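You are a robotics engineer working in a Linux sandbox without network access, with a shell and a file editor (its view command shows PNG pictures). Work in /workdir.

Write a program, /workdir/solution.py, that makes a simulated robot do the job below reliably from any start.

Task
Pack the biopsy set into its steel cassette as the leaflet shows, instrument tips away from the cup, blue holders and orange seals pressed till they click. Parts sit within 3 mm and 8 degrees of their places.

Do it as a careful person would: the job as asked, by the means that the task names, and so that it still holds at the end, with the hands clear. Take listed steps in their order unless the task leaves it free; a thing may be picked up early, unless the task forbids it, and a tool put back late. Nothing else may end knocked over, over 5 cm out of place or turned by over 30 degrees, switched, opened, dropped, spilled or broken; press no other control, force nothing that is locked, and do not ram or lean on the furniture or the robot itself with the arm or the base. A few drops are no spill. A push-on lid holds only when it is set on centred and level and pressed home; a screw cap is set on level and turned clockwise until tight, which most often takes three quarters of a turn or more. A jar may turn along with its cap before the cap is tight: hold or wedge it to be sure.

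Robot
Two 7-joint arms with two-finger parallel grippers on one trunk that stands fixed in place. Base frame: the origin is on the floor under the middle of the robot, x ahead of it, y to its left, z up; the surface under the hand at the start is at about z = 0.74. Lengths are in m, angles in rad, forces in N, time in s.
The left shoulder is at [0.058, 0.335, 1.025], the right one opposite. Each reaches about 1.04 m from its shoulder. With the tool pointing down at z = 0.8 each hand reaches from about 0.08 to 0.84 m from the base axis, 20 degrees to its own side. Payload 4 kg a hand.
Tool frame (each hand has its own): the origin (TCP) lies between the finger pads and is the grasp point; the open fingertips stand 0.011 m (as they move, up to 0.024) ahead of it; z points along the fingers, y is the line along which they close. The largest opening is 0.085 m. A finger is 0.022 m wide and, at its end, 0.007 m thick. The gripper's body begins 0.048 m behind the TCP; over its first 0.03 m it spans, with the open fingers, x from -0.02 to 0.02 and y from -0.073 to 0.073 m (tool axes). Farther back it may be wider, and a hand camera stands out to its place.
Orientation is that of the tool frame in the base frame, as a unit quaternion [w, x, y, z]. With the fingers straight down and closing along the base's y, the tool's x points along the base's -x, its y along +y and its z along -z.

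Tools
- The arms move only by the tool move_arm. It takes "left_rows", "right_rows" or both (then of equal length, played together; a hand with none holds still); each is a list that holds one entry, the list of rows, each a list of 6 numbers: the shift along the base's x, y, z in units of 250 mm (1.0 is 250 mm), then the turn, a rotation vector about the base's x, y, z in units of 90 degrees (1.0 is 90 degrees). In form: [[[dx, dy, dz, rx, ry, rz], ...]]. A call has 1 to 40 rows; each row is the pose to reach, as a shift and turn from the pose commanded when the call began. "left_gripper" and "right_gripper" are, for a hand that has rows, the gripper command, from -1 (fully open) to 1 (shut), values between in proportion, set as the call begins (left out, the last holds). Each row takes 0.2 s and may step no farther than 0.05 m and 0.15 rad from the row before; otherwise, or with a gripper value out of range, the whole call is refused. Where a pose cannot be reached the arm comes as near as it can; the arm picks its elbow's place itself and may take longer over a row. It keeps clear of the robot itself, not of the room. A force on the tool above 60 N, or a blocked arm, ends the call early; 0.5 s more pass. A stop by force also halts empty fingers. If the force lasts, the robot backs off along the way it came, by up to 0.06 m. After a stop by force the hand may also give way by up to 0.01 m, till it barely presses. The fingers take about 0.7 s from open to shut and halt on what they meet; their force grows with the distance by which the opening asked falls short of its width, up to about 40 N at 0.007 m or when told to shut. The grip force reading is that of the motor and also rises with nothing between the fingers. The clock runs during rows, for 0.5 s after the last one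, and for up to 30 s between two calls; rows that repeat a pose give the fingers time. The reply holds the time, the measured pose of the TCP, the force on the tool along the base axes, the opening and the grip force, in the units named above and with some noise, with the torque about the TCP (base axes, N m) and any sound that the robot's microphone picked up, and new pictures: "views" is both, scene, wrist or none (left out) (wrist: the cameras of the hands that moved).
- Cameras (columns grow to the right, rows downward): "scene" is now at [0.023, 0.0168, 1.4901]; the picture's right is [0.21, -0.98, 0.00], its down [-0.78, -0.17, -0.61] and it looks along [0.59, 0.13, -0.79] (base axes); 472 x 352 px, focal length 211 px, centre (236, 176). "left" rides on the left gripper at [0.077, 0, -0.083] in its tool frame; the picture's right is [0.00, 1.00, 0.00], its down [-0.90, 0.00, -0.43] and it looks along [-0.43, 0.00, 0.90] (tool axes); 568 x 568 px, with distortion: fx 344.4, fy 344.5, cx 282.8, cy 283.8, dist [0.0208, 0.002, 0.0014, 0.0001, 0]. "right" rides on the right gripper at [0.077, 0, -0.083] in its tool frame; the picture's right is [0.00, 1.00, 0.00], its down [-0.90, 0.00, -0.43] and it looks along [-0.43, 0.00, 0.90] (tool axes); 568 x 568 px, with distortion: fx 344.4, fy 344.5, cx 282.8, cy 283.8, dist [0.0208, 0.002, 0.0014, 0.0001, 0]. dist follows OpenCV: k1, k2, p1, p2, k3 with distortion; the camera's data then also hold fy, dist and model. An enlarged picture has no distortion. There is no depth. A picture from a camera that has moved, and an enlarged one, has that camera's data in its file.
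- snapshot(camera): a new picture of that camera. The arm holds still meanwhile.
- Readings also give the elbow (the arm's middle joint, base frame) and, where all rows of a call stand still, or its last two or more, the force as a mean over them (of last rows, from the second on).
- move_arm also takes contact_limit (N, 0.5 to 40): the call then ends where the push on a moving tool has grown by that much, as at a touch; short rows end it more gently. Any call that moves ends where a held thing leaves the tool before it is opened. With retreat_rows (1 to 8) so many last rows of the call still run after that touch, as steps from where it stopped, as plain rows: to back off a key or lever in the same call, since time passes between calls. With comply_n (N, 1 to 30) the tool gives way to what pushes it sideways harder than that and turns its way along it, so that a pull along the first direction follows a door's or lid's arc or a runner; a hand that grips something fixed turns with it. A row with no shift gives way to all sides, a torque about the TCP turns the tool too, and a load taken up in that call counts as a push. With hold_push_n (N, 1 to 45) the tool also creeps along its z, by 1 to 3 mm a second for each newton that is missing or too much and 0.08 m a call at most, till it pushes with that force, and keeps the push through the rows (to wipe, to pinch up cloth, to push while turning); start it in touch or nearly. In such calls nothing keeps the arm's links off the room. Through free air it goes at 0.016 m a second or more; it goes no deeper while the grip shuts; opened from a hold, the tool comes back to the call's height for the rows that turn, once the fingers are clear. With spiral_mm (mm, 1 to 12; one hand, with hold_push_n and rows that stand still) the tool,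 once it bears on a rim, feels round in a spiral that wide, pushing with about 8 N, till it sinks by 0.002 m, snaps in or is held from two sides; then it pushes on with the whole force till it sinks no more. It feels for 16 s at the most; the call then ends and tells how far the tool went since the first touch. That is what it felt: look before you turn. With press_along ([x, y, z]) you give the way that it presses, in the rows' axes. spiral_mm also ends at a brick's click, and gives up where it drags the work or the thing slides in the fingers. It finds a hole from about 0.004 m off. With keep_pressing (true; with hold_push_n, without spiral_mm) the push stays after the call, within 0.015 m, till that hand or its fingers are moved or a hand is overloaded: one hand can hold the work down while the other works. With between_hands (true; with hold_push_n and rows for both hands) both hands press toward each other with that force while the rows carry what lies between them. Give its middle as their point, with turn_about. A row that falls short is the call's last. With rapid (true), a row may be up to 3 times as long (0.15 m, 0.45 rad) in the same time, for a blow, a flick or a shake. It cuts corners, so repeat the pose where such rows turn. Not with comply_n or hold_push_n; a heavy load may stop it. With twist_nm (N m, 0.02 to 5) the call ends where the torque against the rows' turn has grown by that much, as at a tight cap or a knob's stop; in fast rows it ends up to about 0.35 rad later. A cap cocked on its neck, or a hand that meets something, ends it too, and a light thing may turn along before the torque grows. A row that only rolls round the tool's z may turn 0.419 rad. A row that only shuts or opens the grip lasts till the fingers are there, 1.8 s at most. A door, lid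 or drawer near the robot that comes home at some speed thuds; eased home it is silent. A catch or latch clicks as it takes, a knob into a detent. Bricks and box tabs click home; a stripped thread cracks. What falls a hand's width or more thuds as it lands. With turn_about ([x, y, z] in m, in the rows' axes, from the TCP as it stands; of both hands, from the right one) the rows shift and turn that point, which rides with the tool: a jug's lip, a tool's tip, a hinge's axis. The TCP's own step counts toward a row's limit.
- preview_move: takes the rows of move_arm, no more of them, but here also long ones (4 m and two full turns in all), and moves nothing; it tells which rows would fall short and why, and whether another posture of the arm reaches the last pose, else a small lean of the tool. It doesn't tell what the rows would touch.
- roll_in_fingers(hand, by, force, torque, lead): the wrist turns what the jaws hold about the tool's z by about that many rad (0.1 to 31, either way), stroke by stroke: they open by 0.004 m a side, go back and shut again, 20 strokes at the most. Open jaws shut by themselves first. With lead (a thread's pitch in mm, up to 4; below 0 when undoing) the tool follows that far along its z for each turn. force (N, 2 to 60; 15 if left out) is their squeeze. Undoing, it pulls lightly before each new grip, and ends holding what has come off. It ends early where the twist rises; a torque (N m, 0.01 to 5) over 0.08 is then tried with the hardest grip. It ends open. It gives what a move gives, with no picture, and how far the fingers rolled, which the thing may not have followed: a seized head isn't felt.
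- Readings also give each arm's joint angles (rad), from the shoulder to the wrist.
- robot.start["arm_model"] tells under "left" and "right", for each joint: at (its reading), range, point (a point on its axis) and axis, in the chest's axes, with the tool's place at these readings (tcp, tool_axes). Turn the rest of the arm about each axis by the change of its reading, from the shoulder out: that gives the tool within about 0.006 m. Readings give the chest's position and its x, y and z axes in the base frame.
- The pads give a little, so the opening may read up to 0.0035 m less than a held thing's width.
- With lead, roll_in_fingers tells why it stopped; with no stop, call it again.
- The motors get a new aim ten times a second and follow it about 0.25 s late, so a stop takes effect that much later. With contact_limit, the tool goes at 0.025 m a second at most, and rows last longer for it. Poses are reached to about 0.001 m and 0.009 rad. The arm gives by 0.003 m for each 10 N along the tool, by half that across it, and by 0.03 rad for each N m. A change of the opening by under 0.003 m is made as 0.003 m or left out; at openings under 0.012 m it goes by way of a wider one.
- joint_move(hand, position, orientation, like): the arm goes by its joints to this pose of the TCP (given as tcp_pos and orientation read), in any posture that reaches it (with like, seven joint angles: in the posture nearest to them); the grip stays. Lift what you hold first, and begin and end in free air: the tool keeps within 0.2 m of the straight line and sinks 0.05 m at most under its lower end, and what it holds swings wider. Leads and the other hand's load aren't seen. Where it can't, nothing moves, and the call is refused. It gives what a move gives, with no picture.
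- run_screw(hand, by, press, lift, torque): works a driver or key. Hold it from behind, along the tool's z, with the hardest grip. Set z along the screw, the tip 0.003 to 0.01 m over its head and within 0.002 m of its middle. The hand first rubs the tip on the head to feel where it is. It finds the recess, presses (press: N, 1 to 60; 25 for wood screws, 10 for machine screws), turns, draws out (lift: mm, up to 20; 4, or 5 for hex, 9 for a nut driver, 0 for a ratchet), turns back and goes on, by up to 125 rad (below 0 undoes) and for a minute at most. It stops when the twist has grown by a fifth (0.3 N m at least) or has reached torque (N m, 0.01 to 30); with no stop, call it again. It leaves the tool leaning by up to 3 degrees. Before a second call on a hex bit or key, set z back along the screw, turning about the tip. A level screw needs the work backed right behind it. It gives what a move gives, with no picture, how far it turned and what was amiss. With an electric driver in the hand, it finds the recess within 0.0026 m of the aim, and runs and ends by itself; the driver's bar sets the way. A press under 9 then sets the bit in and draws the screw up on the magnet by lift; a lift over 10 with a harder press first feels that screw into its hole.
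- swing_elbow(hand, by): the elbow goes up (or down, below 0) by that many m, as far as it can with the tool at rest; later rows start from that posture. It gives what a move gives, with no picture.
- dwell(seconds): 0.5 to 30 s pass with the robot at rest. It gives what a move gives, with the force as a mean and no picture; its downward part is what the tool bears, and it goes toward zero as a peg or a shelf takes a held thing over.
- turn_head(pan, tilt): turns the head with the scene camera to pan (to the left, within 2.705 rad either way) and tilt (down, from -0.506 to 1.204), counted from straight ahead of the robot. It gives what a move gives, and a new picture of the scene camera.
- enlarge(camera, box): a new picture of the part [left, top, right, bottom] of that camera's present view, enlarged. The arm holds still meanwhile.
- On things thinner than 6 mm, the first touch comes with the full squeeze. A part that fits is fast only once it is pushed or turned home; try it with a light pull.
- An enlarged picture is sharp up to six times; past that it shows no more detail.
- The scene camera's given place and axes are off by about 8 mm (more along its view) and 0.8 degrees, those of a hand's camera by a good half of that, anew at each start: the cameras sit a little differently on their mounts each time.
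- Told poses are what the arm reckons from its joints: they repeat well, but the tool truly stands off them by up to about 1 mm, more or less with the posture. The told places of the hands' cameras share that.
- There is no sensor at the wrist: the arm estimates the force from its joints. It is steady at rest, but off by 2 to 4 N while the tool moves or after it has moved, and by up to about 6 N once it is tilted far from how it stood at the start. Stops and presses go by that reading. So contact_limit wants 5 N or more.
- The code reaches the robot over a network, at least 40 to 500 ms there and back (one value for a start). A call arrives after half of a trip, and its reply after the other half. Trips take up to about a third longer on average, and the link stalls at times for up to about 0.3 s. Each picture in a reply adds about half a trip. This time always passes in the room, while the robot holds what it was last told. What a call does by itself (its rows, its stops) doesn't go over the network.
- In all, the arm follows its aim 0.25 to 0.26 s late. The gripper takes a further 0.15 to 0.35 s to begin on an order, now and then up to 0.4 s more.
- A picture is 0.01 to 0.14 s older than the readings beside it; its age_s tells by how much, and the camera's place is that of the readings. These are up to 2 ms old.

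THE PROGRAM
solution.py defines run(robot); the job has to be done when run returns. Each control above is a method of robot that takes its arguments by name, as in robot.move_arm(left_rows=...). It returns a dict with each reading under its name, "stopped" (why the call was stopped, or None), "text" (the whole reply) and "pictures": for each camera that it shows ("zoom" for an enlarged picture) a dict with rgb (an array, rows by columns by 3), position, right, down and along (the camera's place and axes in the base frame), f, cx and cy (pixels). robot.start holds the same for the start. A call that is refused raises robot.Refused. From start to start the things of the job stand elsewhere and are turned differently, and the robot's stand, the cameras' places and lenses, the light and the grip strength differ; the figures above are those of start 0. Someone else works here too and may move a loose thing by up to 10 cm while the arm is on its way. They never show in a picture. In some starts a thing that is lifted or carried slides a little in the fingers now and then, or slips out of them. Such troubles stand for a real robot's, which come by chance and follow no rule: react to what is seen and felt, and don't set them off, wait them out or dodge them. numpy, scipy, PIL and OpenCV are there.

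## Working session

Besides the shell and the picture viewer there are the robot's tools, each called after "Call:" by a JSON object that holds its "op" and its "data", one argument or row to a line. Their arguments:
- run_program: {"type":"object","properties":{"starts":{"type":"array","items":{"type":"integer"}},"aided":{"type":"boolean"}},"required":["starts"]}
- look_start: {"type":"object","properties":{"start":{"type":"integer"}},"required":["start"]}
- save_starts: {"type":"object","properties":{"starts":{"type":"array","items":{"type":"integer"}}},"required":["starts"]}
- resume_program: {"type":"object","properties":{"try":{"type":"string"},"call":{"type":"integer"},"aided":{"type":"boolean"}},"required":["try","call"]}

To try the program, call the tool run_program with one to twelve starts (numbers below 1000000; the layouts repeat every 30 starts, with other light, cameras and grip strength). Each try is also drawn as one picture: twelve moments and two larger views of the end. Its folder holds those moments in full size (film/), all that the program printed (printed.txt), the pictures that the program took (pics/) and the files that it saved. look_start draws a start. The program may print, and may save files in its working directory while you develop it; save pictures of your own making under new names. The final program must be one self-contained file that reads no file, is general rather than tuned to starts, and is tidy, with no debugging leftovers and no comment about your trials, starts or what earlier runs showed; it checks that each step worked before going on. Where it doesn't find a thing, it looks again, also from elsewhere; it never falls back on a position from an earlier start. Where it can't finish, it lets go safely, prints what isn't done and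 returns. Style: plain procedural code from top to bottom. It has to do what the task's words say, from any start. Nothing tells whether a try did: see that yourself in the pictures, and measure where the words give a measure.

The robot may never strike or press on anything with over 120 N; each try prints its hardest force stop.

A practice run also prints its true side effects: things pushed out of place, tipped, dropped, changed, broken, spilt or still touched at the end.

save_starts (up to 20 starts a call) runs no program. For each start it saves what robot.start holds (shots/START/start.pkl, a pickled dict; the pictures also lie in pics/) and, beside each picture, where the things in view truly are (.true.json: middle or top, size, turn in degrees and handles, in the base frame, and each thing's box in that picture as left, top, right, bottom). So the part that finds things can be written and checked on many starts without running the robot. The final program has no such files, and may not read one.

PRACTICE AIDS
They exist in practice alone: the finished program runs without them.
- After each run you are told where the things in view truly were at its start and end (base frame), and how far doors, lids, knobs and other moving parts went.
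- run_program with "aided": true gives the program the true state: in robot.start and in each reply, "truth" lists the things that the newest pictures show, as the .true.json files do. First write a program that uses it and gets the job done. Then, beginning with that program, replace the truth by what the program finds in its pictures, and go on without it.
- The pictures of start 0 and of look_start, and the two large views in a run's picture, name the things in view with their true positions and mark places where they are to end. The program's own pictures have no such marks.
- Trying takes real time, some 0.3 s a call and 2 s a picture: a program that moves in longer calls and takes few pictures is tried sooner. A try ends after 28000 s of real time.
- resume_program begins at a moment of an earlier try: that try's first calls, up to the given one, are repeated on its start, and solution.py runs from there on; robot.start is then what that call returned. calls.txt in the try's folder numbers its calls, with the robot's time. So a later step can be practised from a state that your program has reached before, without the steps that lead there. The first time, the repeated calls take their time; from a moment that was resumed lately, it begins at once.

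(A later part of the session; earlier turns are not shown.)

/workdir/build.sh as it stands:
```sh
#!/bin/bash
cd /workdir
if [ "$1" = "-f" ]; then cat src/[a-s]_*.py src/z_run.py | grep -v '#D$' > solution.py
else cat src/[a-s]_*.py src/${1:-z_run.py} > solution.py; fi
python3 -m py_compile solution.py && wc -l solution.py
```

```bash
cd /workdir && sed -n 151,400p src/e_see.py && cat src/f_find.py
```

```text
    field = (slope ** 2).sum(axis=2) / ((np.abs(slope) ** 2).sum(axis=2) + 0.025 ** 2)
    return np.float32(np.dstack([field.real, field.imag]))


def scan(view, name, pixel, orientations, reach):
    """Slides a shape's outline about a pixel in each orientation. Returns scores and poses, best first."""
    level = shift(*cast(view, pixel, state["board"][2, 3] + 8 * MM)[0])
    cell = np.clip(SHAPES[name]["size"] / 110, 0.7 * MM, 2 * MM)
    radius, leeway = int((0.62 * SHAPES[name]["size"] + 16 * MM) / cell), int(reach / cell)
    field = edge_field(view, level, (radius + leeway) * cell, cell)
    results = []
    for orientation in orientations:
        points, directions = outline(view, name, stood_in_line(view, name, orientation, pixel))
        a, b = ((cast(view, project(view, p), level[2, 3]) - level[:3, 3]) / cell
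                for p in (points, points + MM * directions))
        doubled = 2 * np.arctan2((b - a)[:, 1], (b - a)[:, 0])
        cells = np.clip(a[:, :2].round().astype(int) + radius, 0, 2 * radius)
        kernel = np.zeros((2 * radius + 1, 2 * radius + 1, 2), np.float32)
        np.add.at(kernel, (cells[:, 1], cells[:, 0]), -np.c_[np.cos(doubled), np.sin(doubled)] / len(points))
        _, score, _, (u, v) = cv2.minMaxLoc(cv2.matchTemplate(field, kernel, cv2.TM_CCORR))
        spot = apply(level, np.array([u - leeway, v - leeway, 0]) * cell)
        results.append((score, stood_in_line(view, name, orientation, project(view, spot))))
    return sorted(results, key=lambda result: -result[0])


def coloured_spots(view, name):
    """The pixels at which a part's colour gathers in a patch of about its size."""
    middle = cast(view, [len(view["rgb"]) / 2] * 2, state["board"][2, 3] + 15 * MM)[0]
    scale = pixel_size(view, middle)
    small = cv2.resize(view["rgb"], None, fx=0.5, fy=0.5, interpolation=cv2.INTER_AREA)
    like = likeness(small, SHAPES[name]["colour"])
    sigma = np.ptp(SHAPES[name]["solids"][0]["corners"], axis=0).max() / 4 / (2 * scale)
    gathered = cv2.GaussianBlur(like, (0, 0), sigma) - cv2.GaussianBlur(like, (0, 0), 2.5 * sigma)
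    peaks = (gathered >= cv2.dilate(gathered, np.ones((2 * int(1.5 * sigma) + 3,) * 2))) & (gathered > 0.025)
    pixels = (np.argwhere(peaks)[np.argsort(-gathered[peaks]), ::-1] * 2 + 0.5).reshape(-1, 2)
    spots = cast(view, pixels, middle[2])
    along = apply(inverse(state["board"]), spots)[:, 0]
    covers = screens() if name in GREY else [("leaflet", state["leaflet"])]
    on_table = (along > -0.215) & (along < 0.37) & in_sight(view, spots, covers)
    return pixels[on_table][:14 if name in GREY else 6]


def middle_of(name, pose):
    return apply(pose, SHAPES[name]["middle"])


def core(name, pose):
    """Points inside the coloured solid of a part."""
    return apply(pose, 0.8 * SHAPES[name]["solids"][0]["edges"][:, 0] + 0.2 * SHAPES[name]["middle"])


def overlap(first, second):
    """Whether two things, each a name and a pose, claim the same room."""
    gap = cKDTree(core(*first)).query(core(*second))[0].min()
    return gap < 2.5 * MM or length(middle_of(*first) - middle_of(*second)) < 11 * MM


def possible(name, pose, solids):
    """Whether a part could be there: on the table, and inside no fixture and no packed part."""
    upper = core(name, pose)
    upper = upper[upper[:, 2] >= np.percentile(upper[:, 2], 75)]
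    return (apply(inverse(state["board"]), middle_of(name, pose))[0] > -0.212 and gaps(upper, solids).min() > -0.5 * MM
            and not any(overlap((name, pose), thing) for thing in packed_things() if thing[0] == name))


def screens():
    return [thing for thing in fixtures() if thing[0] in ("walls", "leaflet")]


def fit_loose(views, name, pose):
    """Fits a part. A wrong colour counts against the fit, and so does a pose that other things mimic easily."""
    tilt = 7 if name in ("bar", "block") else 4
    pose, quality = refine(views, name, pose, (5, 5, 3, tilt, tilt, 5), screens=screens())
    quality *= min(1, 0.4 + max(colour_match(view, name, pose) for view in views))
    part = {"name": name, "pose": pose, "quality": quality}
    lying_cup = name == "cup" and pose[2, 2] < 0.5 and (len(views) == 1 or in_cassette(part))
    if lying_cup or (name != "bar" and pose[2, 2] < -0.7):
        part["quality"] *= 0.8
    return part


def guess_poses(view, name, any_way_up):
    """Level poses on the ground in which a part would explain a patch of its colour, the likeliest first."""
    size = SHAPES[name]["size"]
    step, guesses = int(np.clip(0.6 / size, 3, 15)), []
    for pixel in coloured_spots(view, name):
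        for rest, period in RESTS[KIND[name]][:3 if any_way_up else 1 if name == "cup" else 2]:
            orientations = [turn(Z, yaw) @ rest for yaw in range(0, period, step)]
            ranked = scan(view, name, pixel, orientations, 0.2 * size + 6 * MM)
            ranked = [r for r in ranked if r[0] > 0.55 * ranked[0][0]]
            while ranked:
                guesses.append(ranked[0])
                ranked = [r for r in ranked if angle_between(r[1][:3, 2], ranked[0][1][:3, 2]) > 65]
    return [pose for score, pose in sorted(guesses, key=lambda guess: -guess[0])
            if score > 0.2 and colour_match(view, name, pose) > 0.15]


def detect(view, name, astray=False):
    """All that looks like this part in a view; one that has gone astray may be any way up or on top of things."""
    solids = obstacles(fixtures() + packed_things())
    rises = (0, 0.02, 0.04) if astray and name not in GREY else (0,)
    poses = [raised(view, name, pose, rise) for pose in guess_poses(view, name, astray) for rise in rises]
    found = [fit_loose([view], name, pose) for pose in poses if possible(name, pose, solids)]
    return [part for part in found if part["quality"] > 0.3 and possible(name, part["pose"], solids)]


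def steps_left():
    return [step for step in STEPS if not any(np.array_equal(step[1], place) for _, place in state["packed"])]


def count_loose(name):
    """How many parts of this name are not yet packed."""
    return [step[0] for step in steps_left()].count(name)


def in_cassette(part):
    x, y, _ = np.abs(apply(inverse(state["cassette"]), middle_of(part["name"], part["pose"])))
    return x < 0.08 and y < 0.145


def is_refuted(part):
    name = part["name"]
    return any(old["name"] == name and length(middle_of(name, old["pose"]) - middle_of(name, part["pose"])) < 10 * MM
               and part["quality"] < old["quality"] + 0.1 for old in state["refuted"])


def remember(found):
    """Keeps, of the old and the new sightings, the best that agree with the set and with each other.

    The cassette is full of edges, so a sighting in it counts for less.
    """
    kept = []
    for part in sorted(found + state["loose"], key=lambda part: 0.2 * in_cassette(part) - part["quality"]):
        name = part["name"]
        if not is_refuted(part) and [k["name"] for k in kept].count(name) < count_loose(name) and not any(
                overlap((name, part["pose"]), (k["name"], k["pose"])) for k in kept):
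            kept.append(part)
    state["loose"] = kept


def forget(part):
    state["loose"] = [kept for kept in state["loose"] if kept is not part]


def refute(part):
    """Drops a sighting that proved false; only a clearly better one is believed at that spot."""
    forget(part)
    state["refuted"].append({**part, "quality": min(part["quality"], GOOD_FIT)})


def take_stock(view, but=None, astray=None):
    """Brings the list of loose parts up to date with a view; what it fails to show counts as doubtful."""
    for part in state["loose"]:
        if part["name"] != but and in_sight(view, core(part["name"], part["pose"]), screens()).mean() > 0.8:
            part["quality"] = max(0.2, fit_loose([view], part["name"], part["pose"])["quality"])
    remember([part for name in KIND if name != but and count_loose(name)
              for part in detect(view, name, name == astray)])
    note("stock", "; ".join("%s %.2f %s" % (p["name"], p["quality"], np.round(middle_of(p["name"], p["pose"]) / MM).astype(int).tolist()) for p in state["loose"]))  #D


# ---------------------------------------------------------------- looking for parts

LEAFLET_SLANT = turn(Y, -63.2)


def look_round(hand, dx=0.0, dy=0.0):
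    """Pictures of the table on a hand's side."""
    spots = [apply(state["board"], np.array([x + dx, (y + dy) * SIDE[hand], 0]))
             for x, y in ((0.19, 0.13), (0.19, 0.4), (-0.11, 0.4), (-0.11, 0.13))]
    return [photo_from(hand, spot + [-0.06, 0, 0.38], spot, 0.21) for spot in spots]


def find_leaflet(views):
    """Fits the leaflet, which the hands have to keep clear of, by its outline and its printed frames."""
    def best_of(guesses):
        fits = [refine(views, "leaflet", guess, (15, 15, 0.5, 0.1, 0.1, 4), (10, 6, 4, 2.5)) for guess in guesses]
        return max(fits, key=lambda fit: fit[1])[0]

    rough = best_of(state["board"] @ shift(x * MM, y * MM) @ turn(Z, yaw) @ LEAFLET_SLANT
                    for x in range(190, 290, 10) for y in (-45, 0, 45) for yaw in range(-12, 13, 3))
    state["leaflet"] = best_of(rough @ shift(y=y * MM) for y in range(-120, 121, 8))
    note("leaflet", brief(inverse(state["board"]) @ state["leaflet"] @ inverse(LEAFLET_SLANT)))  #D


def quality_at(views, name, pose):
    return refine(views, name, pose, [0.1] * 6, (1,), screens=screens())[1]


def tip_as_seen(views, name, pose):
    """Both ends of an instrument's handle look alike: turns its pose end for end if the tip fits better there."""
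    flips = (UPRIGHT, INVERTED) if name in INSTRUMENTS else (UPRIGHT,)
    return pose @ max(flips, key=lambda flip: quality_at(views, name, pose @ flip))


def settle(views, part):
    """Where a fitted part is nearly level on even ground, sets it down exactly and fits it there again."""
    name, pose = part["name"], part["pose"]
    if KIND[name] not in ("block", "bar", "lid") and abs(pose[2, 2]) < 0.7:
        pose = pose @ turn(Z, heading(pose[2]) - heading(LYING[2]))
    for rest, _ in RESTS[KIND[name]]:
        up, wanted = pose[2, :3], rest[2, :3] * [1, np.sign(pose[2, 1] + 1e-9), 1]
        level = stood(name, placed_at(pose, 0) @ spin(np.cross(wanted, up)), middle_of(name, pose))
        tilt, above = angle_between(up, wanted), (middle_of(name, pose) - middle_of(name, level))[2]
        if tilt < 7 and -8 * MM < above < 6 * MM:
            level, quality = refine(views, name, level, (3, 3, 0.2, 0.1, 0.1, 2), screens=screens())
            if (tilt < 2.5 and above < 1.5 * MM) or quality > 0.85 * quality_at(views, name, pose):
                return {**part, "pose": level}
    sunk = [ground_at(corner) - corner[2] for corner in apply(pose, SHAPES[name]["corners"])]
    return {**part, "pose": shift(z=max([depth for depth in sunk if depth < 3.5 * MM] + [0])) @ pose}


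def look_twice(hand, pose, spot, halves):
    """Two pictures of a spot, from points that lie diagonally across the part that stands there in a pose."""
    ahead = unit((spot - shoulder(hand)) * [1, 1, 0])
    by_leaflet = apply(inverse(state["board"]), spot)[0] > 0.15
    eye = spot + (0.3 * Z - 0.05 * ahead if by_leaflet else 0.22 * Z - 0.02 * ahead)
    yaw = heading(max(pose[:3, :3].T, key=lambda axis: length(axis[:2])))
    across = min((turn(Z, yaw + angle)[:3, 0] for angle in (45, 135)), key=lambda way: abs(way @ ahead))
    return [photo_from(hand, eye + 0.075 * side * across, spot, half) for side, half in zip((-1, 1), halves)]


def align_with_cassette(views):
    """Places the cassette, and the cameras of two views against each other, by the holes in its floor."""
    seen_as = []
    for view in views:
        sight_cassette(view)
        seen_as.append(state["cassette"])
    views[0]["camera"] = seen_as[1] @ inverse(seen_as[0]) @ views[0]["camera"]


def leaned(part):
    """A part's pose, leaned in several ways about its middle."""
    middle = shift(*middle_of(part["name"], part["pose"]))
    yaw = heading(max(part["pose"][:3, :3].T[::-1], key=lambda axis: length(axis[:2])))
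    return [middle @ turn(turn(Z, yaw + way)[:3, 0], angle) @ inverse(middle) @ part["pose"]
            for way in (0, 90, 180, 270) for angle in (16, 34)]


def best_apart(fits, count):
    """The best fits, without those that merely repeat a better one."""
    kept = []
    for fit in sorted(fits, key=lambda fit: -fit["quality"]):
        if all(length((fit["pose"] - k["pose"])[:3, 3]) > 6 * MM for k in kept):
            kept.append(fit)
    return kept[:count]


def colour_mask(view, name):
    """The view with a part's colour bright and all else dark."""
    mask = np.float32(np.minimum(2 * likeness(view["rgb"], SHAPES[name]["colour"]), 1))
    return {**view, "rgb": np.dstack([200 * mask] * 3)}


def fit_astray(views, name, spot, leeway, fits):
    """More fits, for a part that may lie on top of other things or lean on them; its colour leads the way."""
    guides = views if name == "cup" else [colour_mask(view, name) for view in views]

    def fit(pose):
        rough = refine(guides, name, pose, (8, 8, 8, 15, 15, 10), (7, 4, 2.5), screens=screens())[0]
        part = fit_loose(views, name, rough)
        return {**part, "quality": 0.9 * part["quality"]}

    for view in views:
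        guesses = [pose for pose in guess_poses(view, name, True)
                   if length(middle_of(name, pose) - spot) < leeway + 0.02][:6]
        fits = fits + [fit(raised(view, name, pose, rise * MM)) for pose in guesses for rise in (0, 13, 28, 45)]
    for count in (5, 2):
        fits = fits + [fit(pose) for part in best_apart(fits, count) for pose in leaned(part)]
    return fits


def polish(views, name, pose):
    """Jogs a middling fit about and keeps what betters it: edges that run side by side are easily confused."""
    quality, top = quality_at(views, name, pose), shift(z=SHAPES[name]["corners"][:, 2].max())
    for step in np.random.default_rng(0).normal(0, [2 * MM, 2 * MM, 4 * MM, 0.15, 0.15, 0], (120, 6)):
        if quality > FINE_FIT:
            break
        fit = refine(views, name, pose @ top @ nudge(step) @ inverse(top), (8, 8, 8, 15, 15, 5), screens=screens())
        if fit[1] > quality + 0.005:
            pose, quality = fit
    return pose


def shows_bore(view, pose):
    """Whether the end of a seal that is closed in this pose is dark in the middle."""
    end = rectify(view, view["rgb"][..., 0], pose @ shift(z=17 * MM), 6 * MM, MM)
    return end[4:9, 4:9].mean() < 0.8 * np.median([end[0, 6], end[12, 6], end[6, 0], end[6, 12]])


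def examine(part):
    """Looks at a part's place from two sides. Returns the part with its exact pose, or None if it is not there."""
    name, spot, leeway = part["name"], middle_of(part["name"], part["pose"]), part.get("leeway", 0.025)
    halves = np.maximum((0.13, 0.045 + leeway), 0.6 * SHAPES[name]["size"])
    views = look_twice(nearer_hand(spot), part["pose"], spot, halves)
    if in_cassette(part):
        align_with_cassette(views)
    solids = obstacles(fixtures() + packed_things())

    def best_of(fits):
        credible = [fit for fit in fits if possible(name, fit["pose"], solids) and not is_refuted(fit)]
        return max(credible, key=lambda fit: (fit["quality"] > POOR_FIT, fit["quality"] - 0.1 * in_cassette(fit)),
                   default={**part, "quality": 0})

    guesses = [part["pose"]] + [guess["pose"] for view in views for guess in detect(view, name, astray=True)]
    guesses += [state["cassette"] @ place for wanted, place in steps_left() if wanted == name]
    fits = [fit_loose(views, name, shift(z=rise * MM) @ guess) for guess in guesses for rise in (0, 7, 13)
            if length(middle_of(name, guess) - spot) < leeway]
    best = best_of(fits)
    plain = best["quality"]  #D
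    if best["quality"] < GOOD_FIT:
        best = best_of(fit_astray(views, name, spot, leeway, fits))
    note("examine", name, "%.2f/0 %.2f/1" % (plain, best["quality"]), brief(best["pose"]), versus(name, best["pose"]))  #D
    if best["quality"] < POOR_FIT:
        refute(part)
        take_stock(views[0])
        return None
    forget(part)
    if name == "seal" and best["pose"][2, 2] > 0.7 and all(shows_bore(view, best["pose"]) for view in views):
        best["pose"] = best["pose"] @ shift(z=17 * MM) @ INVERTED
    best = settle(views, {**best, "pose": polish(views, name, tip_as_seen(views, name, best["pose"]))})
    note("settled", brief(best["pose"]), versus(name, best["pose"]))  #D
    remember([{**best, "quality": 2, "examined": True}])
    take_stock(views[0], but=name)
    found = state["loose"][0]
    found["quality"] = best["quality"]
    return found if length(middle_of(name, best["pose"]) - spot) < 0.04 else examine(found)


def locate(name):
    """Finds a loose part: where it was last seen, else round that place, else all over the table."""
    for offsets in ((0, 0), (0.05, -0.13), (-0.03, 0.13)):
        for attempt in range(4):
            part = max((part for part in state["loose"] if part["name"] == name), default=None,
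                       key=lambda part: part["quality"] + in_cassette(part))
            found = part and examine(part)
            if found:
                return found
            if part and attempt == 0:
                spot = middle_of(name, part["pose"])
                take_stock(photo_from(nearer_hand(spot), spot + [-0.06, 0, 0.36], spot, 0.18), astray=name)
        for hand in HANDS:
            for view in look_round(hand, *offsets):
                take_stock(view, astray=name)
    doubted, state["refuted"] = state["refuted"], []
    state["loose"] = [part for part in state["loose"] if part["name"] != name]
    remember([part for part in doubted if part["name"] == name and part.get("examined")])
    raise Trouble("it is nowhere to be seen")
```

```bash
cd /workdir && cat src/g_plan.py src/h_hand.py
```

```text
# ---------------------------------------------------------------- choosing grips

FLAT_LEANS = (0, 8, 16, 24, 32, 40)
ROUND_LEANS = (0, 8, 16, 24, 32, 38, 52, 70, 90, 110, 128, 142)


def grip(frame, width, lean, x, z, cost=0.0, gives=False):
    """The tool in a part's frame: fingertips at (x, z) of a frame, closing along its y and leaning about it."""
    pose = frame @ shift(x * MM, 0, z * MM) @ turn(Y, -lean) @ DOWN @ shift(z=-fingertip(width * MM))
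    return {"pose": pose, "width": width * MM, "cost": cost, "gives": gives}


def corner_drop(lean):
    """How far the corner of a leaning fingertip lies under its middle (mm)."""
    return 11 * abs(np.sin(np.radians(lean)))


def both_ways(leans):
    return sorted({sign * lean for lean in leans for sign in (-1, 1)})


def awkward(lean):
    """A slight lean that lifts the camera shows best where a held part is."""
    return min(((lean - 14) / 30) ** 2, 1.5)


def flat_grips(frame, width, bottom, rim, places=(0,)):
    return [grip(frame, width, lean, x, max(bottom, rim + 2 + corner_drop(lean)), awkward(lean) + x / 18)
            for x in places for lean in both_ways(FLAT_LEANS)]


def turning_grips(frame, width, radius, bottom, top, rim):
    """Grips from all round a section; the steep ones clear the seat's rim, the others the ground when it lies."""
    grips = []
    for lean in both_ways(ROUND_LEANS):
        x = -np.sign(lean) * max(corner_drop(90 - lean) + 1.5 - radius, -4)
        if abs(lean) <= 32:
            x, z = 0, max(bottom, rim + 2 + corner_drop(lean))
        elif abs(lean) <= 52:
            z = max(bottom, 2 + corner_drop(lean))
        else:
            z = min((bottom + top) / 2, top - 2 - corner_drop(lean) if abs(lean) >= 128 else top)
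        grips.append(grip(frame, width, lean, x, z, awkward(lean)))
    return grips


def round_grips(radius, bottom, top, rim):
    """The same for a round part; hard by something, it can also be taken off centre or by its two ends."""
    off_centre = [grip(UPRIGHT, 2 * radius, 0, x, top - 7, 2.5) for x in (-7, 7)]
    ends = [grip(seat(0, 0, top / 2, ON_SIDE), top, 0, x, -3.5, 1.5) for x in (-6, 0, 6)]
    return turning_grips(UPRIGHT, 2 * radius, radius, bottom, top, rim) + off_centre + ends


ACROSS = turn(Z, 90)
GRIPS = {
    "block": flat_grips(UPRIGHT, 24, 8, 6, (0, 25)) + turning_grips(ACROSS, 72, 12, 6, 15, 6),
    "bar": flat_grips(UPRIGHT, 12, 11, 7.5, (0, 30, 55)) + [
        grip(seat(x, 0, 11.5, turn(X, side)) @ turn(Z, way), width, lean, 0, corner_drop(lean) - 4.8, abs(lean) / 60,
             gives=x > 0 and lean * (way - 90) >= 0)
        for x in (45, 0) for side, width in ((-90, 23), (90, 23), (180, 12))
        for way in (0, 180) for lean in both_ways(FLAT_LEANS)],
    "instrument": [grip(LYING @ turn(Z, way), width, lean, x, corner_drop(lean) / 2 - 3.5, awkward(lean) + abs(x) / 12)
                   for x, width in ((0, 14), (-20, 14), (20, 14), (-44, 6), (44, 6)) for way in (0, 180)
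                   for lean in both_ways(FLAT_LEANS if width > 6 else (0, 8))],
    "bush": round_grips(6.5, 17, 29, 11),
    "vial": round_grips(8, 21, 32, 10),
    "cup": round_grips(18, 12, 28, 7),
    "seal": round_grips(9, 5.5, 17, 1.5),
    "lid": flat_grips(UPRIGHT, 14, 8, 4.5) + flat_grips(ACROSS, 60, 8, 4.5),
}
OPEN_TO_TAKE, OPEN_TO_LEAVE, DETOUR = 8 * MM, 4 * MM, 3.0
MEETINGS = [shift(0.5, 0, 0.88) @ turn(Z, yaw) @ turn(X, roll)
            for yaw in range(0, 360, 30) for roll in both_ways((30, 45, 60, 135))]


def symmetries(name):
    return np.array([turn(Z, angle) for angle in range(0, 360, 180 if KIND[name] in ("block", "bar", "lid") else 15)])


def free_places(name, solids):
    """Poses on free, even ground in which a part can be set down to be gripped anew."""
    halo = np.array([turn(Z, angle)[:3, 0] * 0.018 for angle in range(0, 360, 45)])
    offsets = sorted(itertools.product(np.arange(-2, 3) * 0.02, repeat=2), key=length)
    places = []
    for x, y in ((-0.12, -0.21), (0.08, -0.21), (0.08, 0.21), (-0.05, -0.36), (0.05, 0.36)):
        for rest, period in RESTS[KIND[name]][:2]:
            for yaw, (dx, dy) in itertools.product(range(0, period, 45), offsets):
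                if places and places[-1][0] == (x, y, period, yaw):
                    continue
                pose = stood(name, turn(Z, yaw) @ rest, apply(state["board"], np.array([x + dx, y + dy, 0])))
                points = (apply(pose, SHAPES[name]["edges"][::9, 0])[:, None] + halo).reshape(-1, 3)
                ground = [ground_at(points[i]) for i in (*points.argmin(axis=0), *points.argmax(axis=0))]
                points[:, 2] = ground[0] + 2 * MM
                if np.ptp(ground) == 0 and gaps(points, solids).min() > MM:
                    places.append(((x, y, period, yaw), pose))
    return [pose for _, pose in places]


def crowding(tool, width, solids):
    """A cost for how near the gripper comes to things; inf where it would run into one."""
    gap = gaps(apply(tool, gripper_points(width)), solids) / MM
    return np.inf if gap.min() < -1.2 else np.sum(2 * np.maximum(1 - gap / 4, 0) ** 2 + 10 * np.maximum(0.2 - gap, 0))


def opening_for(tool, width, solids):
    """The crowding of a grip and how far the fingers open for it: in a tight spot they open less."""
    return min((crowding(tool, width + spare, solids) + risk, width + spare)
               for spare, risk in ((OPEN_TO_TAKE, 0), (OPEN_TO_LEAVE, 7)))


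def hands_clash(giver, giver_width, taker, taker_width):
    giving = apply(giver, gripper_points(giver_width + OPEN_TO_TAKE))
    taking = apply(taker, gripper_points(taker_width + OPEN_TO_TAKE))
    return cKDTree(giving).query(taking, distance_upper_bound=0.012)[0].min() < np.inf


def plan(name, goal, part=None, holder=None):
    """The cheapest way to bring a resting or held part to its goal; with no goal, to any free place.

    It may lead over free places and, for a bar, from hand to hand. Returns its stops in order, each as
    (what to do, hand, number of the grip, pose of the part), or none if there is no way.
    """
    grips, turns, solids = GRIPS[KIND[name]], symmetries(name), obstacles(surroundings(but=part))
    nodes = [("seat", goal)] if goal is not None else []
    if not holder:
        nodes.append(("start", part["pose"]))
        pivot = middle_of(name, part["pose"]) + 4.5 * MM * Z * (abs(part["pose"][2, 2]) < 0.7)
        for tilt in (-12, 12) if KIND[name] in ("block", "bar") else ():
            nodes.append(("askew", placed_at(part["pose"], pivot) @ turn(X, tilt) @ shift(*-SHAPES[name]["middle"])))
    nodes += [("place", pose) for pose in free_places(name, solids)]
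    nodes += [("meeting", pose) for pose in MEETINGS * (name == "bar")]
    roles, poses = np.array([role for role, _ in nodes]), np.array([pose for _, pose in nodes])
    gives, meeting = np.array([g["gives"] for g in grips]), roles == "meeting"

    # The tables run over node, hand, grip and symmetry.
    tools = poses[:, None, None] @ turns[None, None] @ np.array([g["pose"] for g in grips])[None, :, None]
    cost = np.stack([postures(hand, tools.reshape(-1, 4, 4))[1].reshape(tools.shape[:3]) for hand in HANDS], axis=1)
    cost += np.array([g["cost"] for g in grips])[:, None] + DETOUR * (roles == "askew")[:, None, None, None]
    for hand, number in state["doubts"]:
        cost[:, HANDS.index(hand), number] += 1
    lowest = (tools[..., 2, :3] @ SHAPES["palm"]["corners"].T).min(axis=-1) + tools[..., 2, 3]
    cost += np.where((lowest < state["board"][2, 3] + 10 * MM) | (tools[..., 2, 2] > -0.3), np.inf, 0)[:, None]
    for h, hand in enumerate(HANDS):
        cost[meeting, h] += np.where(-tools[meeting][..., 1, 2] * SIDE[hand] > 0.3, 0, np.inf)
    cost[np.ix_(meeting, [0, 1], gives, [1])] = np.inf
    cannot_put = np.where(np.isin(roles, ("start", "askew"))[:, None] | np.outer(meeting, ~gives), np.inf, 0)[:, None]
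    cannot_take = np.where((roles == "seat")[:, None] | np.outer(meeting, gives), np.inf, 0)[:, None]
    ends, checked = roles == ("place" if goal is None else "seat"), set()

    while True:
        put, take = cost.min(axis=3) + cannot_put, cost.min(axis=3) + cannot_take
        carry = np.full(put.shape[1:], np.inf)
        for _ in range(5):
            leave = (take + carry).min(axis=2)
            onward = DETOUR + np.where(meeting[:, None], leave[:, ::-1], leave.min(axis=1, keepdims=True))
            onward[ends] = 0
            carry = (put + onward[:, :, None]).min(axis=0)
        route = []
        if holder:
            h, g = HANDS.index(holder), state["held"][holder]["grip"]
            total = carry[h, g]
        else:
            totals = np.where(np.isin(roles, ("start", "askew"))[:, None, None], take + carry, np.inf)
            n, h, g = np.unravel_index(totals.argmin(), totals.shape)
            total, route = totals.min(), [("take", n, h, g)]
        if total == np.inf:
            return []
        while True:
            n = (put[:, h, g] + onward[:, h]).argmin()
            route.append((roles[n], n, h, g))
            if ends[n]:
                break
            options = take[n] + carry + np.where(meeting[n] & (np.arange(2) == h), np.inf, 0)[:, None]
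            h, g = np.unravel_index(options.argmin(), options.shape)
            route.append(("take", n, h, g))
        stops, settled = [], True
        for i, (action, n, h, g) in enumerate(route):
            s = cost[n, h, g].argmin()
            stops.append((action, HANDS[h], g, poses[n] @ turns[s]))
            if (n, g, s) not in checked:
                checked.add((n, g, s))
                tool, width, settled = tools[n, g, s], grips[g]["width"], False
                cost[n, :, g, s] += (crowding(tool, width + OPEN_TO_LEAVE / 2, solids) if action == "seat"
                                     else opening_for(tool, width, solids)[0])
            if action == "take" and meeting[n]:
                giving = grips[route[i - 1][3]]
                if hands_clash(poses[n] @ giving["pose"], giving["width"], tools[n, g, s], grips[g]["width"]):
                    cost[meeting, :, g, s], settled = np.inf, False
        if settled:
            note("plan", name, "%.2f" % total, len(checked), *["| %s %s g%d %.1f %s" % (a, hand, g, cost[r[1], r[2], g].min(), np.round(np.r_[(pose @ grips[g]["pose"])[:3, 3] / MM, np.degrees(rotvec(pose @ grips[g]["pose"] @ DOWN))]).astype(int).tolist()) for (a, hand, g, pose), r in zip(stops, route)])  #D
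            return stops


# ---------------------------------------------------------------- handling parts

def line_up(hand, target):
    """Goes to a pose and trims the aim until the readings agree with it."""
    aim = target
    for _ in range(4):
        if not move(hand, aim, rest=2):
            raise Trouble("stopped while lining up")
        miss, tilt = (target - tool_pose(hand))[:3, 3], rotvec(target @ inverse(tool_pose(hand)))
        if length(miss[:2]) < 0.35 * MM and abs(miss[2]) < 1.2 * MM and length(tilt) < 0.006:
            return
        aim = placed_at(spin(0.6 * tilt) @ aim, aim[:3, 3] + 0.6 * miss)


def way_in(tool):
    """The steepest way down that keeps to the plane between the fingers."""
    return unit(tool[2, 1] * tool[:3, 1] - Z)


def advance(hand, point, way=-Z):
    """Feels its way along a direction to the level of a point. Returns how far short of it the tool stays."""
    def short():
        return (point - tool_pose(hand)[:3, 3]) @ way

    move(hand, shift(*way * short()) @ state["aim"][hand], step=3 * MM, rest=1, contact_limit=6)
    return short()


def back_off(hand, distance, way=-Z):
    """Takes the load off the arm where it stands, so that the fingers drag nothing aside, and withdraws."""
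    here = tool_pose(hand)
    move(hand, here, here, shift(*-way * distance) @ here, step=0.012)
    if distance > 0.02:
        state["aim"][hand] = tool_pose(hand)


def last_look(hand, name, pose, slack, axes=np.eye(4)):
    """Fits a part once more, as the hand that is about to take it sees it."""
    view = photo(hand, middle_of(name, pose), max(0.6 * SHAPES[name]["size"], 0.035))
    seen, quality = refine_closely([view], name, pose, slack, axes=axes, screens=screens())
    match = colour_match(view, name, seen)
    note("last look", name, "%.2f %.2f" % (quality, match), brief(placed_at(seen @ inverse(pose), middle_of(name, seen) - middle_of(name, pose))), versus(name, seen))  #D
    if quality < 0.25 or match < 0.1:
        raise Trouble("it is no longer there")
    return seen


def close_on(hand, name, pose, number, way):
    """Brings the open fingers round a part, shuts them and notes how it lies in them."""
    chosen = GRIPS[KIND[name]][number]
    tool = pose @ chosen["pose"]
    line_up(hand, shift(*-way * 0.022) @ tool)
    short = advance(hand, tool[:3, 3], way)
    if short > 2.5 * MM:  # The force reading drifts, so a first touch may be a false one.
        short = advance(hand, tool[:3, 3], way)
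    if short < 2.5 * MM:
        if short > 0.8 * MM:
            back_off(hand, 0.5 * MM, way)
        before, width_before = tool_pose(hand), opening(hand)
        move(hand, width=0)
        if -5 * MM < opening(hand) - chosen["width"] < 1.5 * MM:
            off = inverse(before) @ tool
            in_hand = shift(off[0, 3], 0, off[2, 3]) @ spin(Y * rotvec(off)[1]) @ inverse(chosen["pose"])
            state["held"][hand] = {"name": name, "pose": in_hand, "grip": number, "width": chosen["width"]}
            return
        move(hand, width=width_before)
    back_off(hand, 0.045, way)
    raise Trouble("the fingers missed it")


def pick(hand, part, pose, number):
    """Picks a resting part up; pose is the part's as the grip was planned for it."""
    name, chosen = part["name"], GRIPS[KIND[part["name"]]][number]
    park(other(hand))
    state["doubts"].append((hand, number))
    tool = pose @ chosen["pose"]
    way, width = way_in(tool), opening_for(tool, chosen["width"], obstacles(surroundings(but=part)))[1]
    note("opens", "%.0f" % ((width - chosen["width"]) / MM))  #D
    travel(hand, shift(*-way * 0.045) @ tool, width=width)
    seen = last_look(hand, name, part["pose"], (1.5, 1.5, 0.3, 0.3, 0.3, 1.5))
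    close_on(hand, name, seen @ inverse(part["pose"]) @ pose, number, way)
    state["doubts"].pop()
    forget(part)
    move(hand, shift(z=0.03) @ state["aim"][hand], step=0.01)


def sight_held(hand):
    """Measures how a part lies in the fingers now. One that has slid far is better gripped anew."""
    held = state["held"][hand]
    name = held["name"]
    view = photo(hand, middle_of(name, held_pose(hand)), max(0.6 * SHAPES[name]["size"], 0.028))
    fits = [refine_closely([view], name, view["tool"] @ shift(z=slide * MM) @ held["pose"], (1, 0.5, 2, 0.7, 3, 0.7),
                           axes=view["tool"]) for slide in (0, 4, 8, 12)]
    pose, quality = fits[0]
    note("in hand", name, "%.2f" % quality, brief(inverse(view["tool"]) @ pose @ inverse(held["pose"])), versus(name, pose))  #D
    if quality < 0.8 * max(0.4, *(fit[1] for fit in fits)) and len(state["doubts"]) < 2:
        state["doubts"].append((hand, held["grip"]))
        raise Trouble("it has slid in the fingers")
    if quality > 0.25:
        held["pose"] = inverse(view["tool"]) @ pose


def let_go(hand, way):
    held = state["held"].pop(hand, {"width": opening(hand)})
    move(hand, width=held["width"] + OPEN_TO_LEAVE)
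    if state["reply"][hand + "_grasp_force"] > 10:
        move(hand, width=opening(hand) + OPEN_TO_LEAVE)
    back_off(hand, 0.045, way)


def hand_over(giver, pose, number, taken_as):
    """Holds a part out in a pose and takes it with the other hand."""
    taker, name = other(giver), state["held"][giver]["name"]
    chosen = GRIPS[KIND[name]][number]
    park(taker)
    travel(giver, pose @ inverse(state["held"][giver]["pose"]))
    sight_held(giver)
    tool = held_pose(giver) @ inverse(pose) @ taken_as @ chosen["pose"]
    way = tool[:3, 2]
    travel(taker, shift(*-way * 0.05) @ tool, width=chosen["width"] + OPEN_TO_TAKE)
    seen = last_look(taker, name, tool @ inverse(chosen["pose"]), (1.2, 1.2, 1.2, 0.7, 0.7, 0.7))
    close_on(taker, name, seen, number, way)
    let_go(giver, tool_pose(giver)[:3, 2])
    park(giver)


def set_down(hand, pose):
    """Sets the held part on a free place."""
    name, tool = state["held"][hand]["name"], pose @ inverse(state["held"][hand]["pose"])
    travel(hand, shift(z=0.04) @ tool)
    line_up(hand, shift(z=0.03) @ tool)
    advance(hand, tool[:3, 3] - 2 * MM * Z)
    back_off(hand, 0.3 * MM)
    state["loose"].append({"name": name, "pose": held_pose(hand), "quality": 0.9})
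    let_go(hand, way_in(tool))
```

```bash
cd /workdir && cat src/i_pack.py src/z_run.py
```

```text
# ---------------------------------------------------------------- packing

# How far aside (mm), how high (mm) and how tilted (degrees) a part is seen in its seat.
SEATED, PASSABLE, STARTED = (2.2, 2.2, 5), (2.7, 2.5, 7), (5, 11, 14)


def press(hand, point, unloaded, most):
    """Pushes down toward a point, harder step by step, until a click, its level or a force (N) is reached.

    The loaded arm gives way outward, so the aim goes inward as it goes deeper.
    """
    aim, heard = state["aim"][hand], state["clicks"]
    inward, lag = unit((shoulder(hand) - point) * [1, 1, 0]), min((tool_pose(hand) - aim)[2, 3], 3 * MM)
    for _ in range(10):
        load, miss = force(hand) - unloaded, point - tool_pose(hand)[:3, 3]
        if state["clicks"] > heard or load[2] > most or miss[2] > 0:
            break
        aim = shift(*(0.4 * miss + 0.1 * MM * load)[:2], -4 * MM) @ aim
        deeper = (tool_pose(hand) - aim)[2, 3] - lag - 1.5 * MM
        if not move(hand, shift(*0.32 * deeper * inward) @ aim, step=2.2 * MM, rest=1):
            break


def press_on_top(hand, part, goal, hardest):
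    """Presses a part with the edge of the shut fingertips, which also draws its top toward its place.

    Tells by the click or by the height whether it is home.
    """
    name = part["name"]
    top = np.array([12.5 * MM * (name == "block"), 0, SHAPES[name]["corners"][:, 2].max()])
    wanted, seen = apply(goal, top), apply(part["pose"], top)
    tools = {lean: placed_at(outward(hand, wanted, lean), wanted) @ shift(11 * MM, 0, -fingertip(0))
             for lean in (10, 18, 26, 34)}
    tool = tools[min(tools, key=lambda lean: strain(hand, tools[lean]) + lean / 20)]
    travel(hand, shift(*(seen - wanted)[:2], 0.025) @ tool, width=0)
    line_up(hand, shift(*(seen - wanted)[:2], 0.014) @ tool)
    unloaded, heard = force(hand), state["clicks"]

    def is_home(allowance):
        return state["clicks"] > heard if name in CLICKING else -2.5 * MM < (tool_pose(hand) - tool)[2, 3] < allowance

    advance(hand, tool[:3, 3] - 4 * MM * Z)
    if state["clicks"] == heard:
        press(hand, tool[:3, 3] - 3 * MM * Z, unloaded, 22)
    load, lag = (force(hand) - unloaded)[2], (state["aim"][hand] - tool_pose(hand))[:3, 3]
    note("on top %.1f" % ((tool_pose(hand) - tool)[2, 3] / MM), "load %.0f" % load)  #D
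    if load > 18 and not is_home(0.7 * MM):
        move(hand, shift(*lag * (hardest / load - 1)) @ state["aim"][hand], step=4 * MM, rest=3)
    home = is_home(2 * MM)
    note("PRESSED ON TOP", name, "%.1f" % ((tool_pose(hand) - tool)[2, 3] / MM), home)  #D
    back_off(hand, 0.04)
    return home


def feel_for_seat(hand, tool, depth, lowest, allowance):
    """Lowers the held part onto its seat, each time a little farther aside, till it sinks in. Returns that spot."""
    line_up(hand, shift(z=depth + 3 * MM) @ tool)
    above, heard = state["aim"][hand], state["clicks"]
    for hop in range(22):
        aside = shift(*turn(Z, 137.5 * hop)[:3, 1] * 0.42 * MM * np.sqrt(max(hop - 1, 0)))
        lift = [aside @ above] * 3 * (hop > 0)
        move(hand, *lift, shift(z=lowest - depth - 3 * MM) @ aside @ above, step=3 * MM, rest=1)
        miss, tilt = (aside @ tool - tool_pose(hand))[:3, 3], rotvec(tool @ inverse(tool_pose(hand)))
        note("    hop", hop, np.round((tool_pose(hand) - tool)[:3, 3] / MM, 1).tolist(), np.round(np.degrees(-tilt), 1).tolist())  #D
        if state["clicks"] > heard or -miss[2] < allowance:
            note("HOPS", hop)  #D
            return (aside @ tool)[:2, 3]
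        above = placed_at(spin(0.5 * tilt * Z) @ above, above[:3, 3] + 0.6 * miss * [1, 1, 0])
    back_off(hand, depth + 0.02)
    raise Trouble("it does not go in")


def insert(hand, seat_in_cassette):
    """Puts the held part into its seat, presses it in if it is a push fit, and lets go."""
    held = state["held"][hand]
    name, heard = held["name"], state["clicks"]
    depth, lowest, allowance = np.multiply(ENTRY[KIND[name]], MM)
    travel(hand, shift(z=depth + 0.012) @ state["cassette"] @ seat_in_cassette @ inverse(held["pose"]))
    sight_held(hand)
    sight_cassette(photo(hand, (state["cassette"] @ seat_in_cassette)[:3, 3], 0.1))
    tool, unloaded = state["cassette"] @ seat_in_cassette @ inverse(held["pose"]), force(hand)
    spot = feel_for_seat(hand, tool, depth, lowest, allowance)
    if name in PUSH_FITS and state["clicks"] == heard:
        press(hand, np.r_[tool_pose(hand)[:2, 3], tool[2, 3] - 4 * MM * (name in CLICKING)], unloaded, 26)
    note("INSERTED", name, "%.1f" % ((tool_pose(hand) - tool)[2, 3] / MM), "clicks", state["clicks"] - heard)  #D
    if name in BUSHES + INSTRUMENTS:
        line_up(hand, placed_at(tool, [*spot, tool_pose(hand)[2, 3]]))
    else:
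        back_off(hand, 0.5 * MM)
    let_go(hand, way_in(tool))


def in_place(part, goal, limits):
    """Whether a part is seen well enough and near enough to its goal; the cup's empty ring looks much like it."""
    off = (middle_of(part["name"], part["pose"]) - middle_of(part["name"], goal)) / MM
    errors = length(off[:2]), off[2], angle_between(part["pose"][:3, 2], goal[:3, 2])
    return part["quality"] > FAIR_FIT + 0.07 * (part["name"] == "cup") and np.less(errors, limits).all()


def view_cassette(hand, spot, half):
    views = look_twice(hand, state["cassette"], spot, (half, half))
    align_with_cassette(views)
    return views


def fit_seated(views, name, goal):
    """Fits a part in its seat, where it may stand proud and, as a push fit, askew."""
    covers = screens() + [thing for thing in packed_things() if thing[0] != name]
    leans = [UPRIGHT] + [turn(axis, 7) for axis in (X, Y, -X, -Y) if name in PUSH_FITS]
    fits = [refine_closely(views, name, shift(z=rise * MM) @ goal @ lean, [3] * 6, screens=covers)
            for rise in (0, 4, 8) for lean in leans]
    pose, quality = max(fits, key=lambda fit: fit[1] - 0.02 * (fit[0] - goal)[2, 3] / MM)
    quality *= min(1, 0.65 + max(colour_match(view, name, pose) for view in views))
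    note("CHECK", name, "%.2f" % quality, brief(placed_at(pose @ inverse(goal), middle_of(name, pose) - middle_of(name, goal))), versus(name, pose))  #D
    return {"name": name, "pose": tip_as_seen(views, name, pose), "quality": quality}


def make_sure(hand, name, seat_in_cassette):
    """Looks at a part that went in without a click; a push fit is pressed from above till it is home and straight."""
    home = name not in PUSH_FITS
    for hardest in (48, 52, 55, None):
        spot = middle_of(name, state["cassette"] @ seat_in_cassette)
        views = view_cassette(hand, spot, max(0.07, 0.6 * SHAPES[name]["size"]))
        goal = state["cassette"] @ seat_in_cassette
        part = fit_seated(views, name, goal)
        if home and in_place(part, goal, SEATED):
            return
        if not hardest and name in BUSHES and in_place(part, goal, PASSABLE):
            return
        if not (hardest and name in PUSH_FITS and in_place(part, goal, STARTED)):
            break
        home = press_on_top(hand, part, goal, hardest)
        if home and name in CLICKING:
            return
    state["loose"].append({**part, "quality": 1})
    raise Trouble("it is not in its place")


def follow(stops, name, part, seat_in_cassette):
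    """Carries a plan out as far as the first place where the part is let go; tells whether that is its seat."""
    for i, (action, hand, number, pose) in enumerate(stops):
        if action == "take" and i == 0:
            pick(hand, part, pose, number)
        elif action == "meeting":
            hand_over(hand, pose, *stops[i + 1][2:])
        elif action == "place":
            set_down(hand, pose)
            return False
        elif action == "seat":
            heard = state["clicks"]
            insert(hand, inverse(state["cassette"]) @ pose)
            if name not in CLICKING or state["clicks"] <= heard:
                make_sure(hand, name, seat_in_cassette)
            return True


def make_room(part):
    """Takes a loose part that lies hard by this one to a free place; tells whether there was one."""
    outline_points = cKDTree(apply(part["pose"], SHAPES[part["name"]]["edges"][:, 0]))
    nearness = [(outline_points.query(apply(loose["pose"], SHAPES[loose["name"]]["edges"][:, 0]))[0].min(), i)
                for i, loose in enumerate(state["loose"]) if loose is not part]
    neighbour = nearness and min(nearness)[0] < 0.025 and examine(state["loose"][min(nearness)[1]])
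    stops = neighbour and plan(neighbour["name"], None, neighbour)
    if stops:
        follow(stops, neighbour["name"], neighbour, None)
    return bool(stops)


def pack(name, seat_in_cassette):
    """Does one step of the leaflet. After a mishap it sets the part down, finds it again and starts afresh.

    A bush that sticks in its hole is only pressed again: a pull would lift the cassette.
    """
    state["doubts"], mishap, regrip = [], "it was only moved about", False
    for _ in range(12):
        holder, part = next(iter(state["held"]), None), None
        carried = state["held"][holder]["name"] if holder else name
        regrip = holder and (carried != name or not regrip)
        try:
            part = None if holder else locate(name)
            goal = state["cassette"] @ seat_in_cassette
            if part and name not in CLICKING and in_place(part, goal, STARTED if name in BUSHES else SEATED):
                forget(part)
                if name in BUSHES:
                    make_sure(nearer_hand(goal[:3, 3]), name, seat_in_cassette)
                return
            stops = plan(carried, None if regrip else goal, part, holder)
            if not stops and not (part and make_room(part)):
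                raise Trouble("no grip reaches it")
            if follow(stops, name, part, seat_in_cassette):
                return
        except (Trouble, state["robot"].Refused) as trouble:
            mishap = trouble
            print("Mishap with the %s: %s" % (name, trouble))
            if any(part is loose for loose in state["loose"]) and part["quality"] < GOOD_FIT:
                refute(part)
            note("TROUBLE", name, trouble)  #D
            state["troubles"] = state.get("troubles", 0) + 1  #D
            if state["troubles"] > 9: break  #D
    raise Trouble("%s: %s" % (name, mishap))


def review_packed():
    """Before the lid goes on: a part that lay loosely in its seat and is no longer there is to be packed anew."""
    centre = state["cassette"][:3, 3]
    views = view_cassette(nearer_hand(centre), centre, 0.13)
    for name, goal in packed_things():
        if name not in PUSH_FITS:
            part = fit_seated(views, name, goal)
            if not in_place(part, goal, PASSABLE):
                state["packed"] = [thing for thing in state["packed"] if thing[0] != name]
                state["loose"].append({**part, "quality": 1})


# ---------------------------------------------------------------- the job

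def get_ready():
    """Calibrates both hand cameras on the cassette and takes stock of the table."""
    state["aim"] = {hand: tool_pose(hand) for hand in HANDS}
    state["mount"] = {hand: inverse(tool_pose(hand)) @ told_camera(state["lens"][hand]) for hand in HANDS}
    state["skew"] = {hand: np.eye(4) for hand in HANDS}
    state["balance"] = {hand: np.ones(3, np.float32) for hand in HANDS}
    state["cassette"] = find_cassette("left")
    views = []
    for hand in HANDS:
        state["board"] = state["cassette"] @ shift(-0.08, 0, -FLOOR_HEIGHT)
        state["leaflet"] = state["board"] @ shift(0.185) @ LEAFLET_SLANT @ np.diag([1, 1.3, 1, 1])
        park(other(hand))
        calibrate(hand)
        state["board"] = state["cassette"] @ shift(-0.08, 0, -FLOOR_HEIGHT)
        views += look_round(hand)
    state["board"] = refine(views, "board", state["board"], (2, 2, 0.3, 0.01, 0.01, 1), screens=screens())[0]
    note("board", brief(state["board"]))  #D
    find_leaflet(views[::4])
    remember([part for view in views for name in KIND for part in detect(view, name)])
    note("stock", "; ".join("%s %.2f %s" % (p["name"], p["quality"], np.round(middle_of(p["name"], p["pose"]) / MM).astype(int).tolist()) for p in state["loose"]))  #D


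def stand_down(hand):
    """Sets down what a hand still holds and takes the hand out of the way."""
    if hand in state["held"]:
        try:
            stops = plan(state["held"][hand]["name"], None, holder=hand)
            if len(stops) != 1:
                raise Trouble("no free place in reach")
            set_down(hand, stops[0][3])
        except Trouble:
            advance(hand, tool_pose(hand)[:3, 3] * [1, 1, 0] + TABLE_HEIGHT * Z)
            let_go(hand, -Z)
    park(hand)


def run(robot):
    state.update(robot=robot, reply=robot.start, lens=robot.start["pictures"], clicks=0,
                 held={}, loose=[], packed=[], refuted=[], doubts=[])
    try:
        get_ready()
        reviewed = False
        while steps_left():
            if steps_left()[0][0] == "lid" and not reviewed:
                note("STEP review")  #D
                review_packed()
                reviewed = True
            name, seat_in_cassette = steps_left()[0]
            note("STEP", name)  #D
            pack(name, seat_in_cassette)
            state["packed"].append((name, seat_in_cassette))
    except Exception as trouble:
        print("Stopped,", trouble)
    for hand in HANDS:
        try:
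            stand_down(hand)
        except (Trouble, robot.Refused) as trouble:
            print("The", hand, "hand is not parked:", trouble)
    if steps_left():
        print("Not done:", ", ".join(name for name, _ in steps_left()))
    else:
        print("The set is packed and sealed.")
```

```bash
cd /workdir && cat ex1.py && cat ed.py && ./build.sh && time python3 ex1.py runs/043_start305 34 bar 2>&1 | tail -20
```

```text
from dev import *
# replays examine() on saved views: ex1.py run n name
R,n,name=sys.argv[1],int(sys.argv[2]),sys.argv[3]
views=[lv(R,k) for k in (n,n+1)]; state.update(views[1]['state']); state['refuted']=[]
import dev; dev.look_twice=lambda *a: views
part=max((p for p in state['loose'] if p['name']==name),key=lambda p:p['quality'])
p=examine(part)
if p:
    goal=state['cassette']@[s for s in steps_left() if s[0]==name][0][1]
    print('in place',in_place(p,goal,SEATED))
    try: plan(name,goal,p)
    except Trouble as e: print(e)
def sub(f,a,b,n=1):
    f='/workdir/src/'+f; s=open(f).read(); assert s.count(a)==n,(f,a,s.count(a)); open(f,'w').write(s.replace(a,b))
1838 solution.py
Traceback (most recent call last):
  File "/workdir/ex1.py", line 4, in <module>
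    views=[lv(R,k) for k in (n,n+1)]; state.update(views[1]['state']); state['refuted']=[]
           ~~^^^^^
  File "/workdir/dev.py", line 8, in lv
    v=pickle.load(open('/workdir/runs/%s/v%03d.pkl'%(run,n),'rb'))
                  ~~~~^^^^^^^^^^^^^^^^^^^^^^^^^^^^^^^^^^^^^^^^^^^
FileNotFoundError: [Errno 2] No such file or directory: '/workdir/runs/runs/043_start305/v034.pkl'
real	0m0.961s
user	0m1.083s
sys	0m0.060s
```

```bash
cd /workdir && cat reg.py regcmp.py; nproc; diff -r src src_034 | head -80
```

```text
# reg.py tag names run_dirs... : replays every examine() of these runs and compares with the truth
import sys,re,os
os.environ['OMP_NUM_THREADS']='1'; os.environ['OPENBLAS_NUM_THREADS']='1'
import dev
from dev import *
from multiprocessing import Pool
cv2.setNumThreads(1)
tag,names=sys.argv[1],sys.argv[2]
jobs=[]
for R in sys.argv[3:]:
    R=os.path.basename(R); last=None; seen={}
    for l in open('runs/%s/log.txt'%R):
        m=re.search(r'photo (\d+)',l)
        if m: last=int(m.group(1))
        m=re.search(r'examine ([a-z ]+) \d',l)
        if m and re.search(names,m.group(1)):
            seen[m.group(1)]=seen.get(m.group(1),0)+1
            if seen[m.group(1)]<14: jobs.append((R,last-1,m.group(1)))
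class Again(Exception): pass
def job(a):
    R,n,name=a
    views=[lv(R,k) for k in (n,n+1)]; state.clear(); state.update(views[1]['state']); state['refuted']=[]
    calls=[]
    def lt(*a):
        if calls: raise Again
        calls.append(1); return views
    dev.look_twice=lt; dev.note=lambda *a:None; dev.take_stock=lambda *a,**k:None
    c=[p for p in state['loose'] if p['name']==name]
    if not c: return a,'none'
    mid=cast(views[1],[len(views[1]['rgb'])/2]*2,0.755)[0]
    part=min(c,key=lambda p:length(middle_of(name,p['pose'])-mid))
    spot=middle_of(name,part['pose'])
    ts=[t for t in state['truth'] if t['name']==TRUE[name]]
    near=min([length(np.array(t['centre'])-spot) for t in ts]+[9])
    try: p=examine(part)
    except Again: p=state['loose'][0]
    return a,'near %3.0f/%3.0f '%(min(near/MM,999),part.get('leeway',.025)/MM)+('-' if not p else '%.2f %s'%(p['quality'],versus(name,p['pose'])[13:] or 'PHANTOM'))
with Pool(os.cpu_count()) as P, open('/tmp/reg_%s.txt'%tag,'w') as f:
    for a,r in P.imap(job,jobs): print(*a,r,file=f,flush=True)
import re,ast,sys,numpy as np
def p(l):
    m=re.search(r'\[.*?\]',l); t=re.search(r'tilt (\d+) \(est ([\d.]+)',l)
    return (np.linalg.norm(ast.literal_eval(m.group(0))),float(t.group(1)),float(t.group(2))) if m else None
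E=[]
for a,b in zip(open('/tmp/reg_%s.txt'%sys.argv[1]),open('/tmp/reg_%s.txt'%sys.argv[2])):
    x,y=p(a),p(b)
    if x and y:
        E.append((x[0],y[0]))
        if abs(x[0]-y[0])>0.5 or abs(x[2]-y[2])>2: print(a.split(' near')[0],a.split('[')[0].split()[-1],'%.1f -> %.1f'%(x[0],y[0]),'tilt %d: %.0f -> %.0f'%(x[1],x[2],y[2]))
    elif a!=b: print(a,b)
E=np.array(E); E=E[E.max(1)<20]; print(len(E),E.mean(0),(E>2.5).sum(0))
2
diff -r src/e_see.py src_034/e_see.py
4c4
< POOR_FIT, FAIR_FIT, GOOD_FIT, FINE_FIT = 0.42, 0.48, 0.6, 0.72
---
> POOR_FIT, FAIR_FIT, GOOD_FIT = 0.42, 0.48, 0.6
diff -r src/f_find.py src_034/f_find.py
112,123d111
< def polish(views, name, pose):
<     """Jogs a middling fit about and keeps what betters it: edges that run side by side are easily confused."""
<     quality, top = quality_at(views, name, pose), shift(z=SHAPES[name]["corners"][:, 2].max())
<     for step in np.random.default_rng(0).normal(0, [2 * MM, 2 * MM, 4 * MM, 0.15, 0.15, 0], (120, 6)):
<         if quality > FINE_FIT:
<             break
<         fit = refine(views, name, pose @ top @ nudge(step) @ inverse(top), (8, 8, 8, 15, 15, 5), screens=screens())
<         if fit[1] > quality + 0.005:
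<             pose, quality = fit
<     return pose
< 
< 
146c134
<     fits = [fit_loose(views, name, shift(z=rise * MM) @ guess) for guess in guesses for rise in (0, 7, 13)
---
>     fits = [fit_loose(views, name, shift(z=rise) @ guess) for guess in guesses for rise in (0, 7 * MM)
160c148
<     best = settle(views, {**best, "pose": polish(views, name, tip_as_seen(views, name, best["pose"]))})
---
>     best = settle(views, {**best, "pose": tip_as_seen(views, name, best["pose"])})
```

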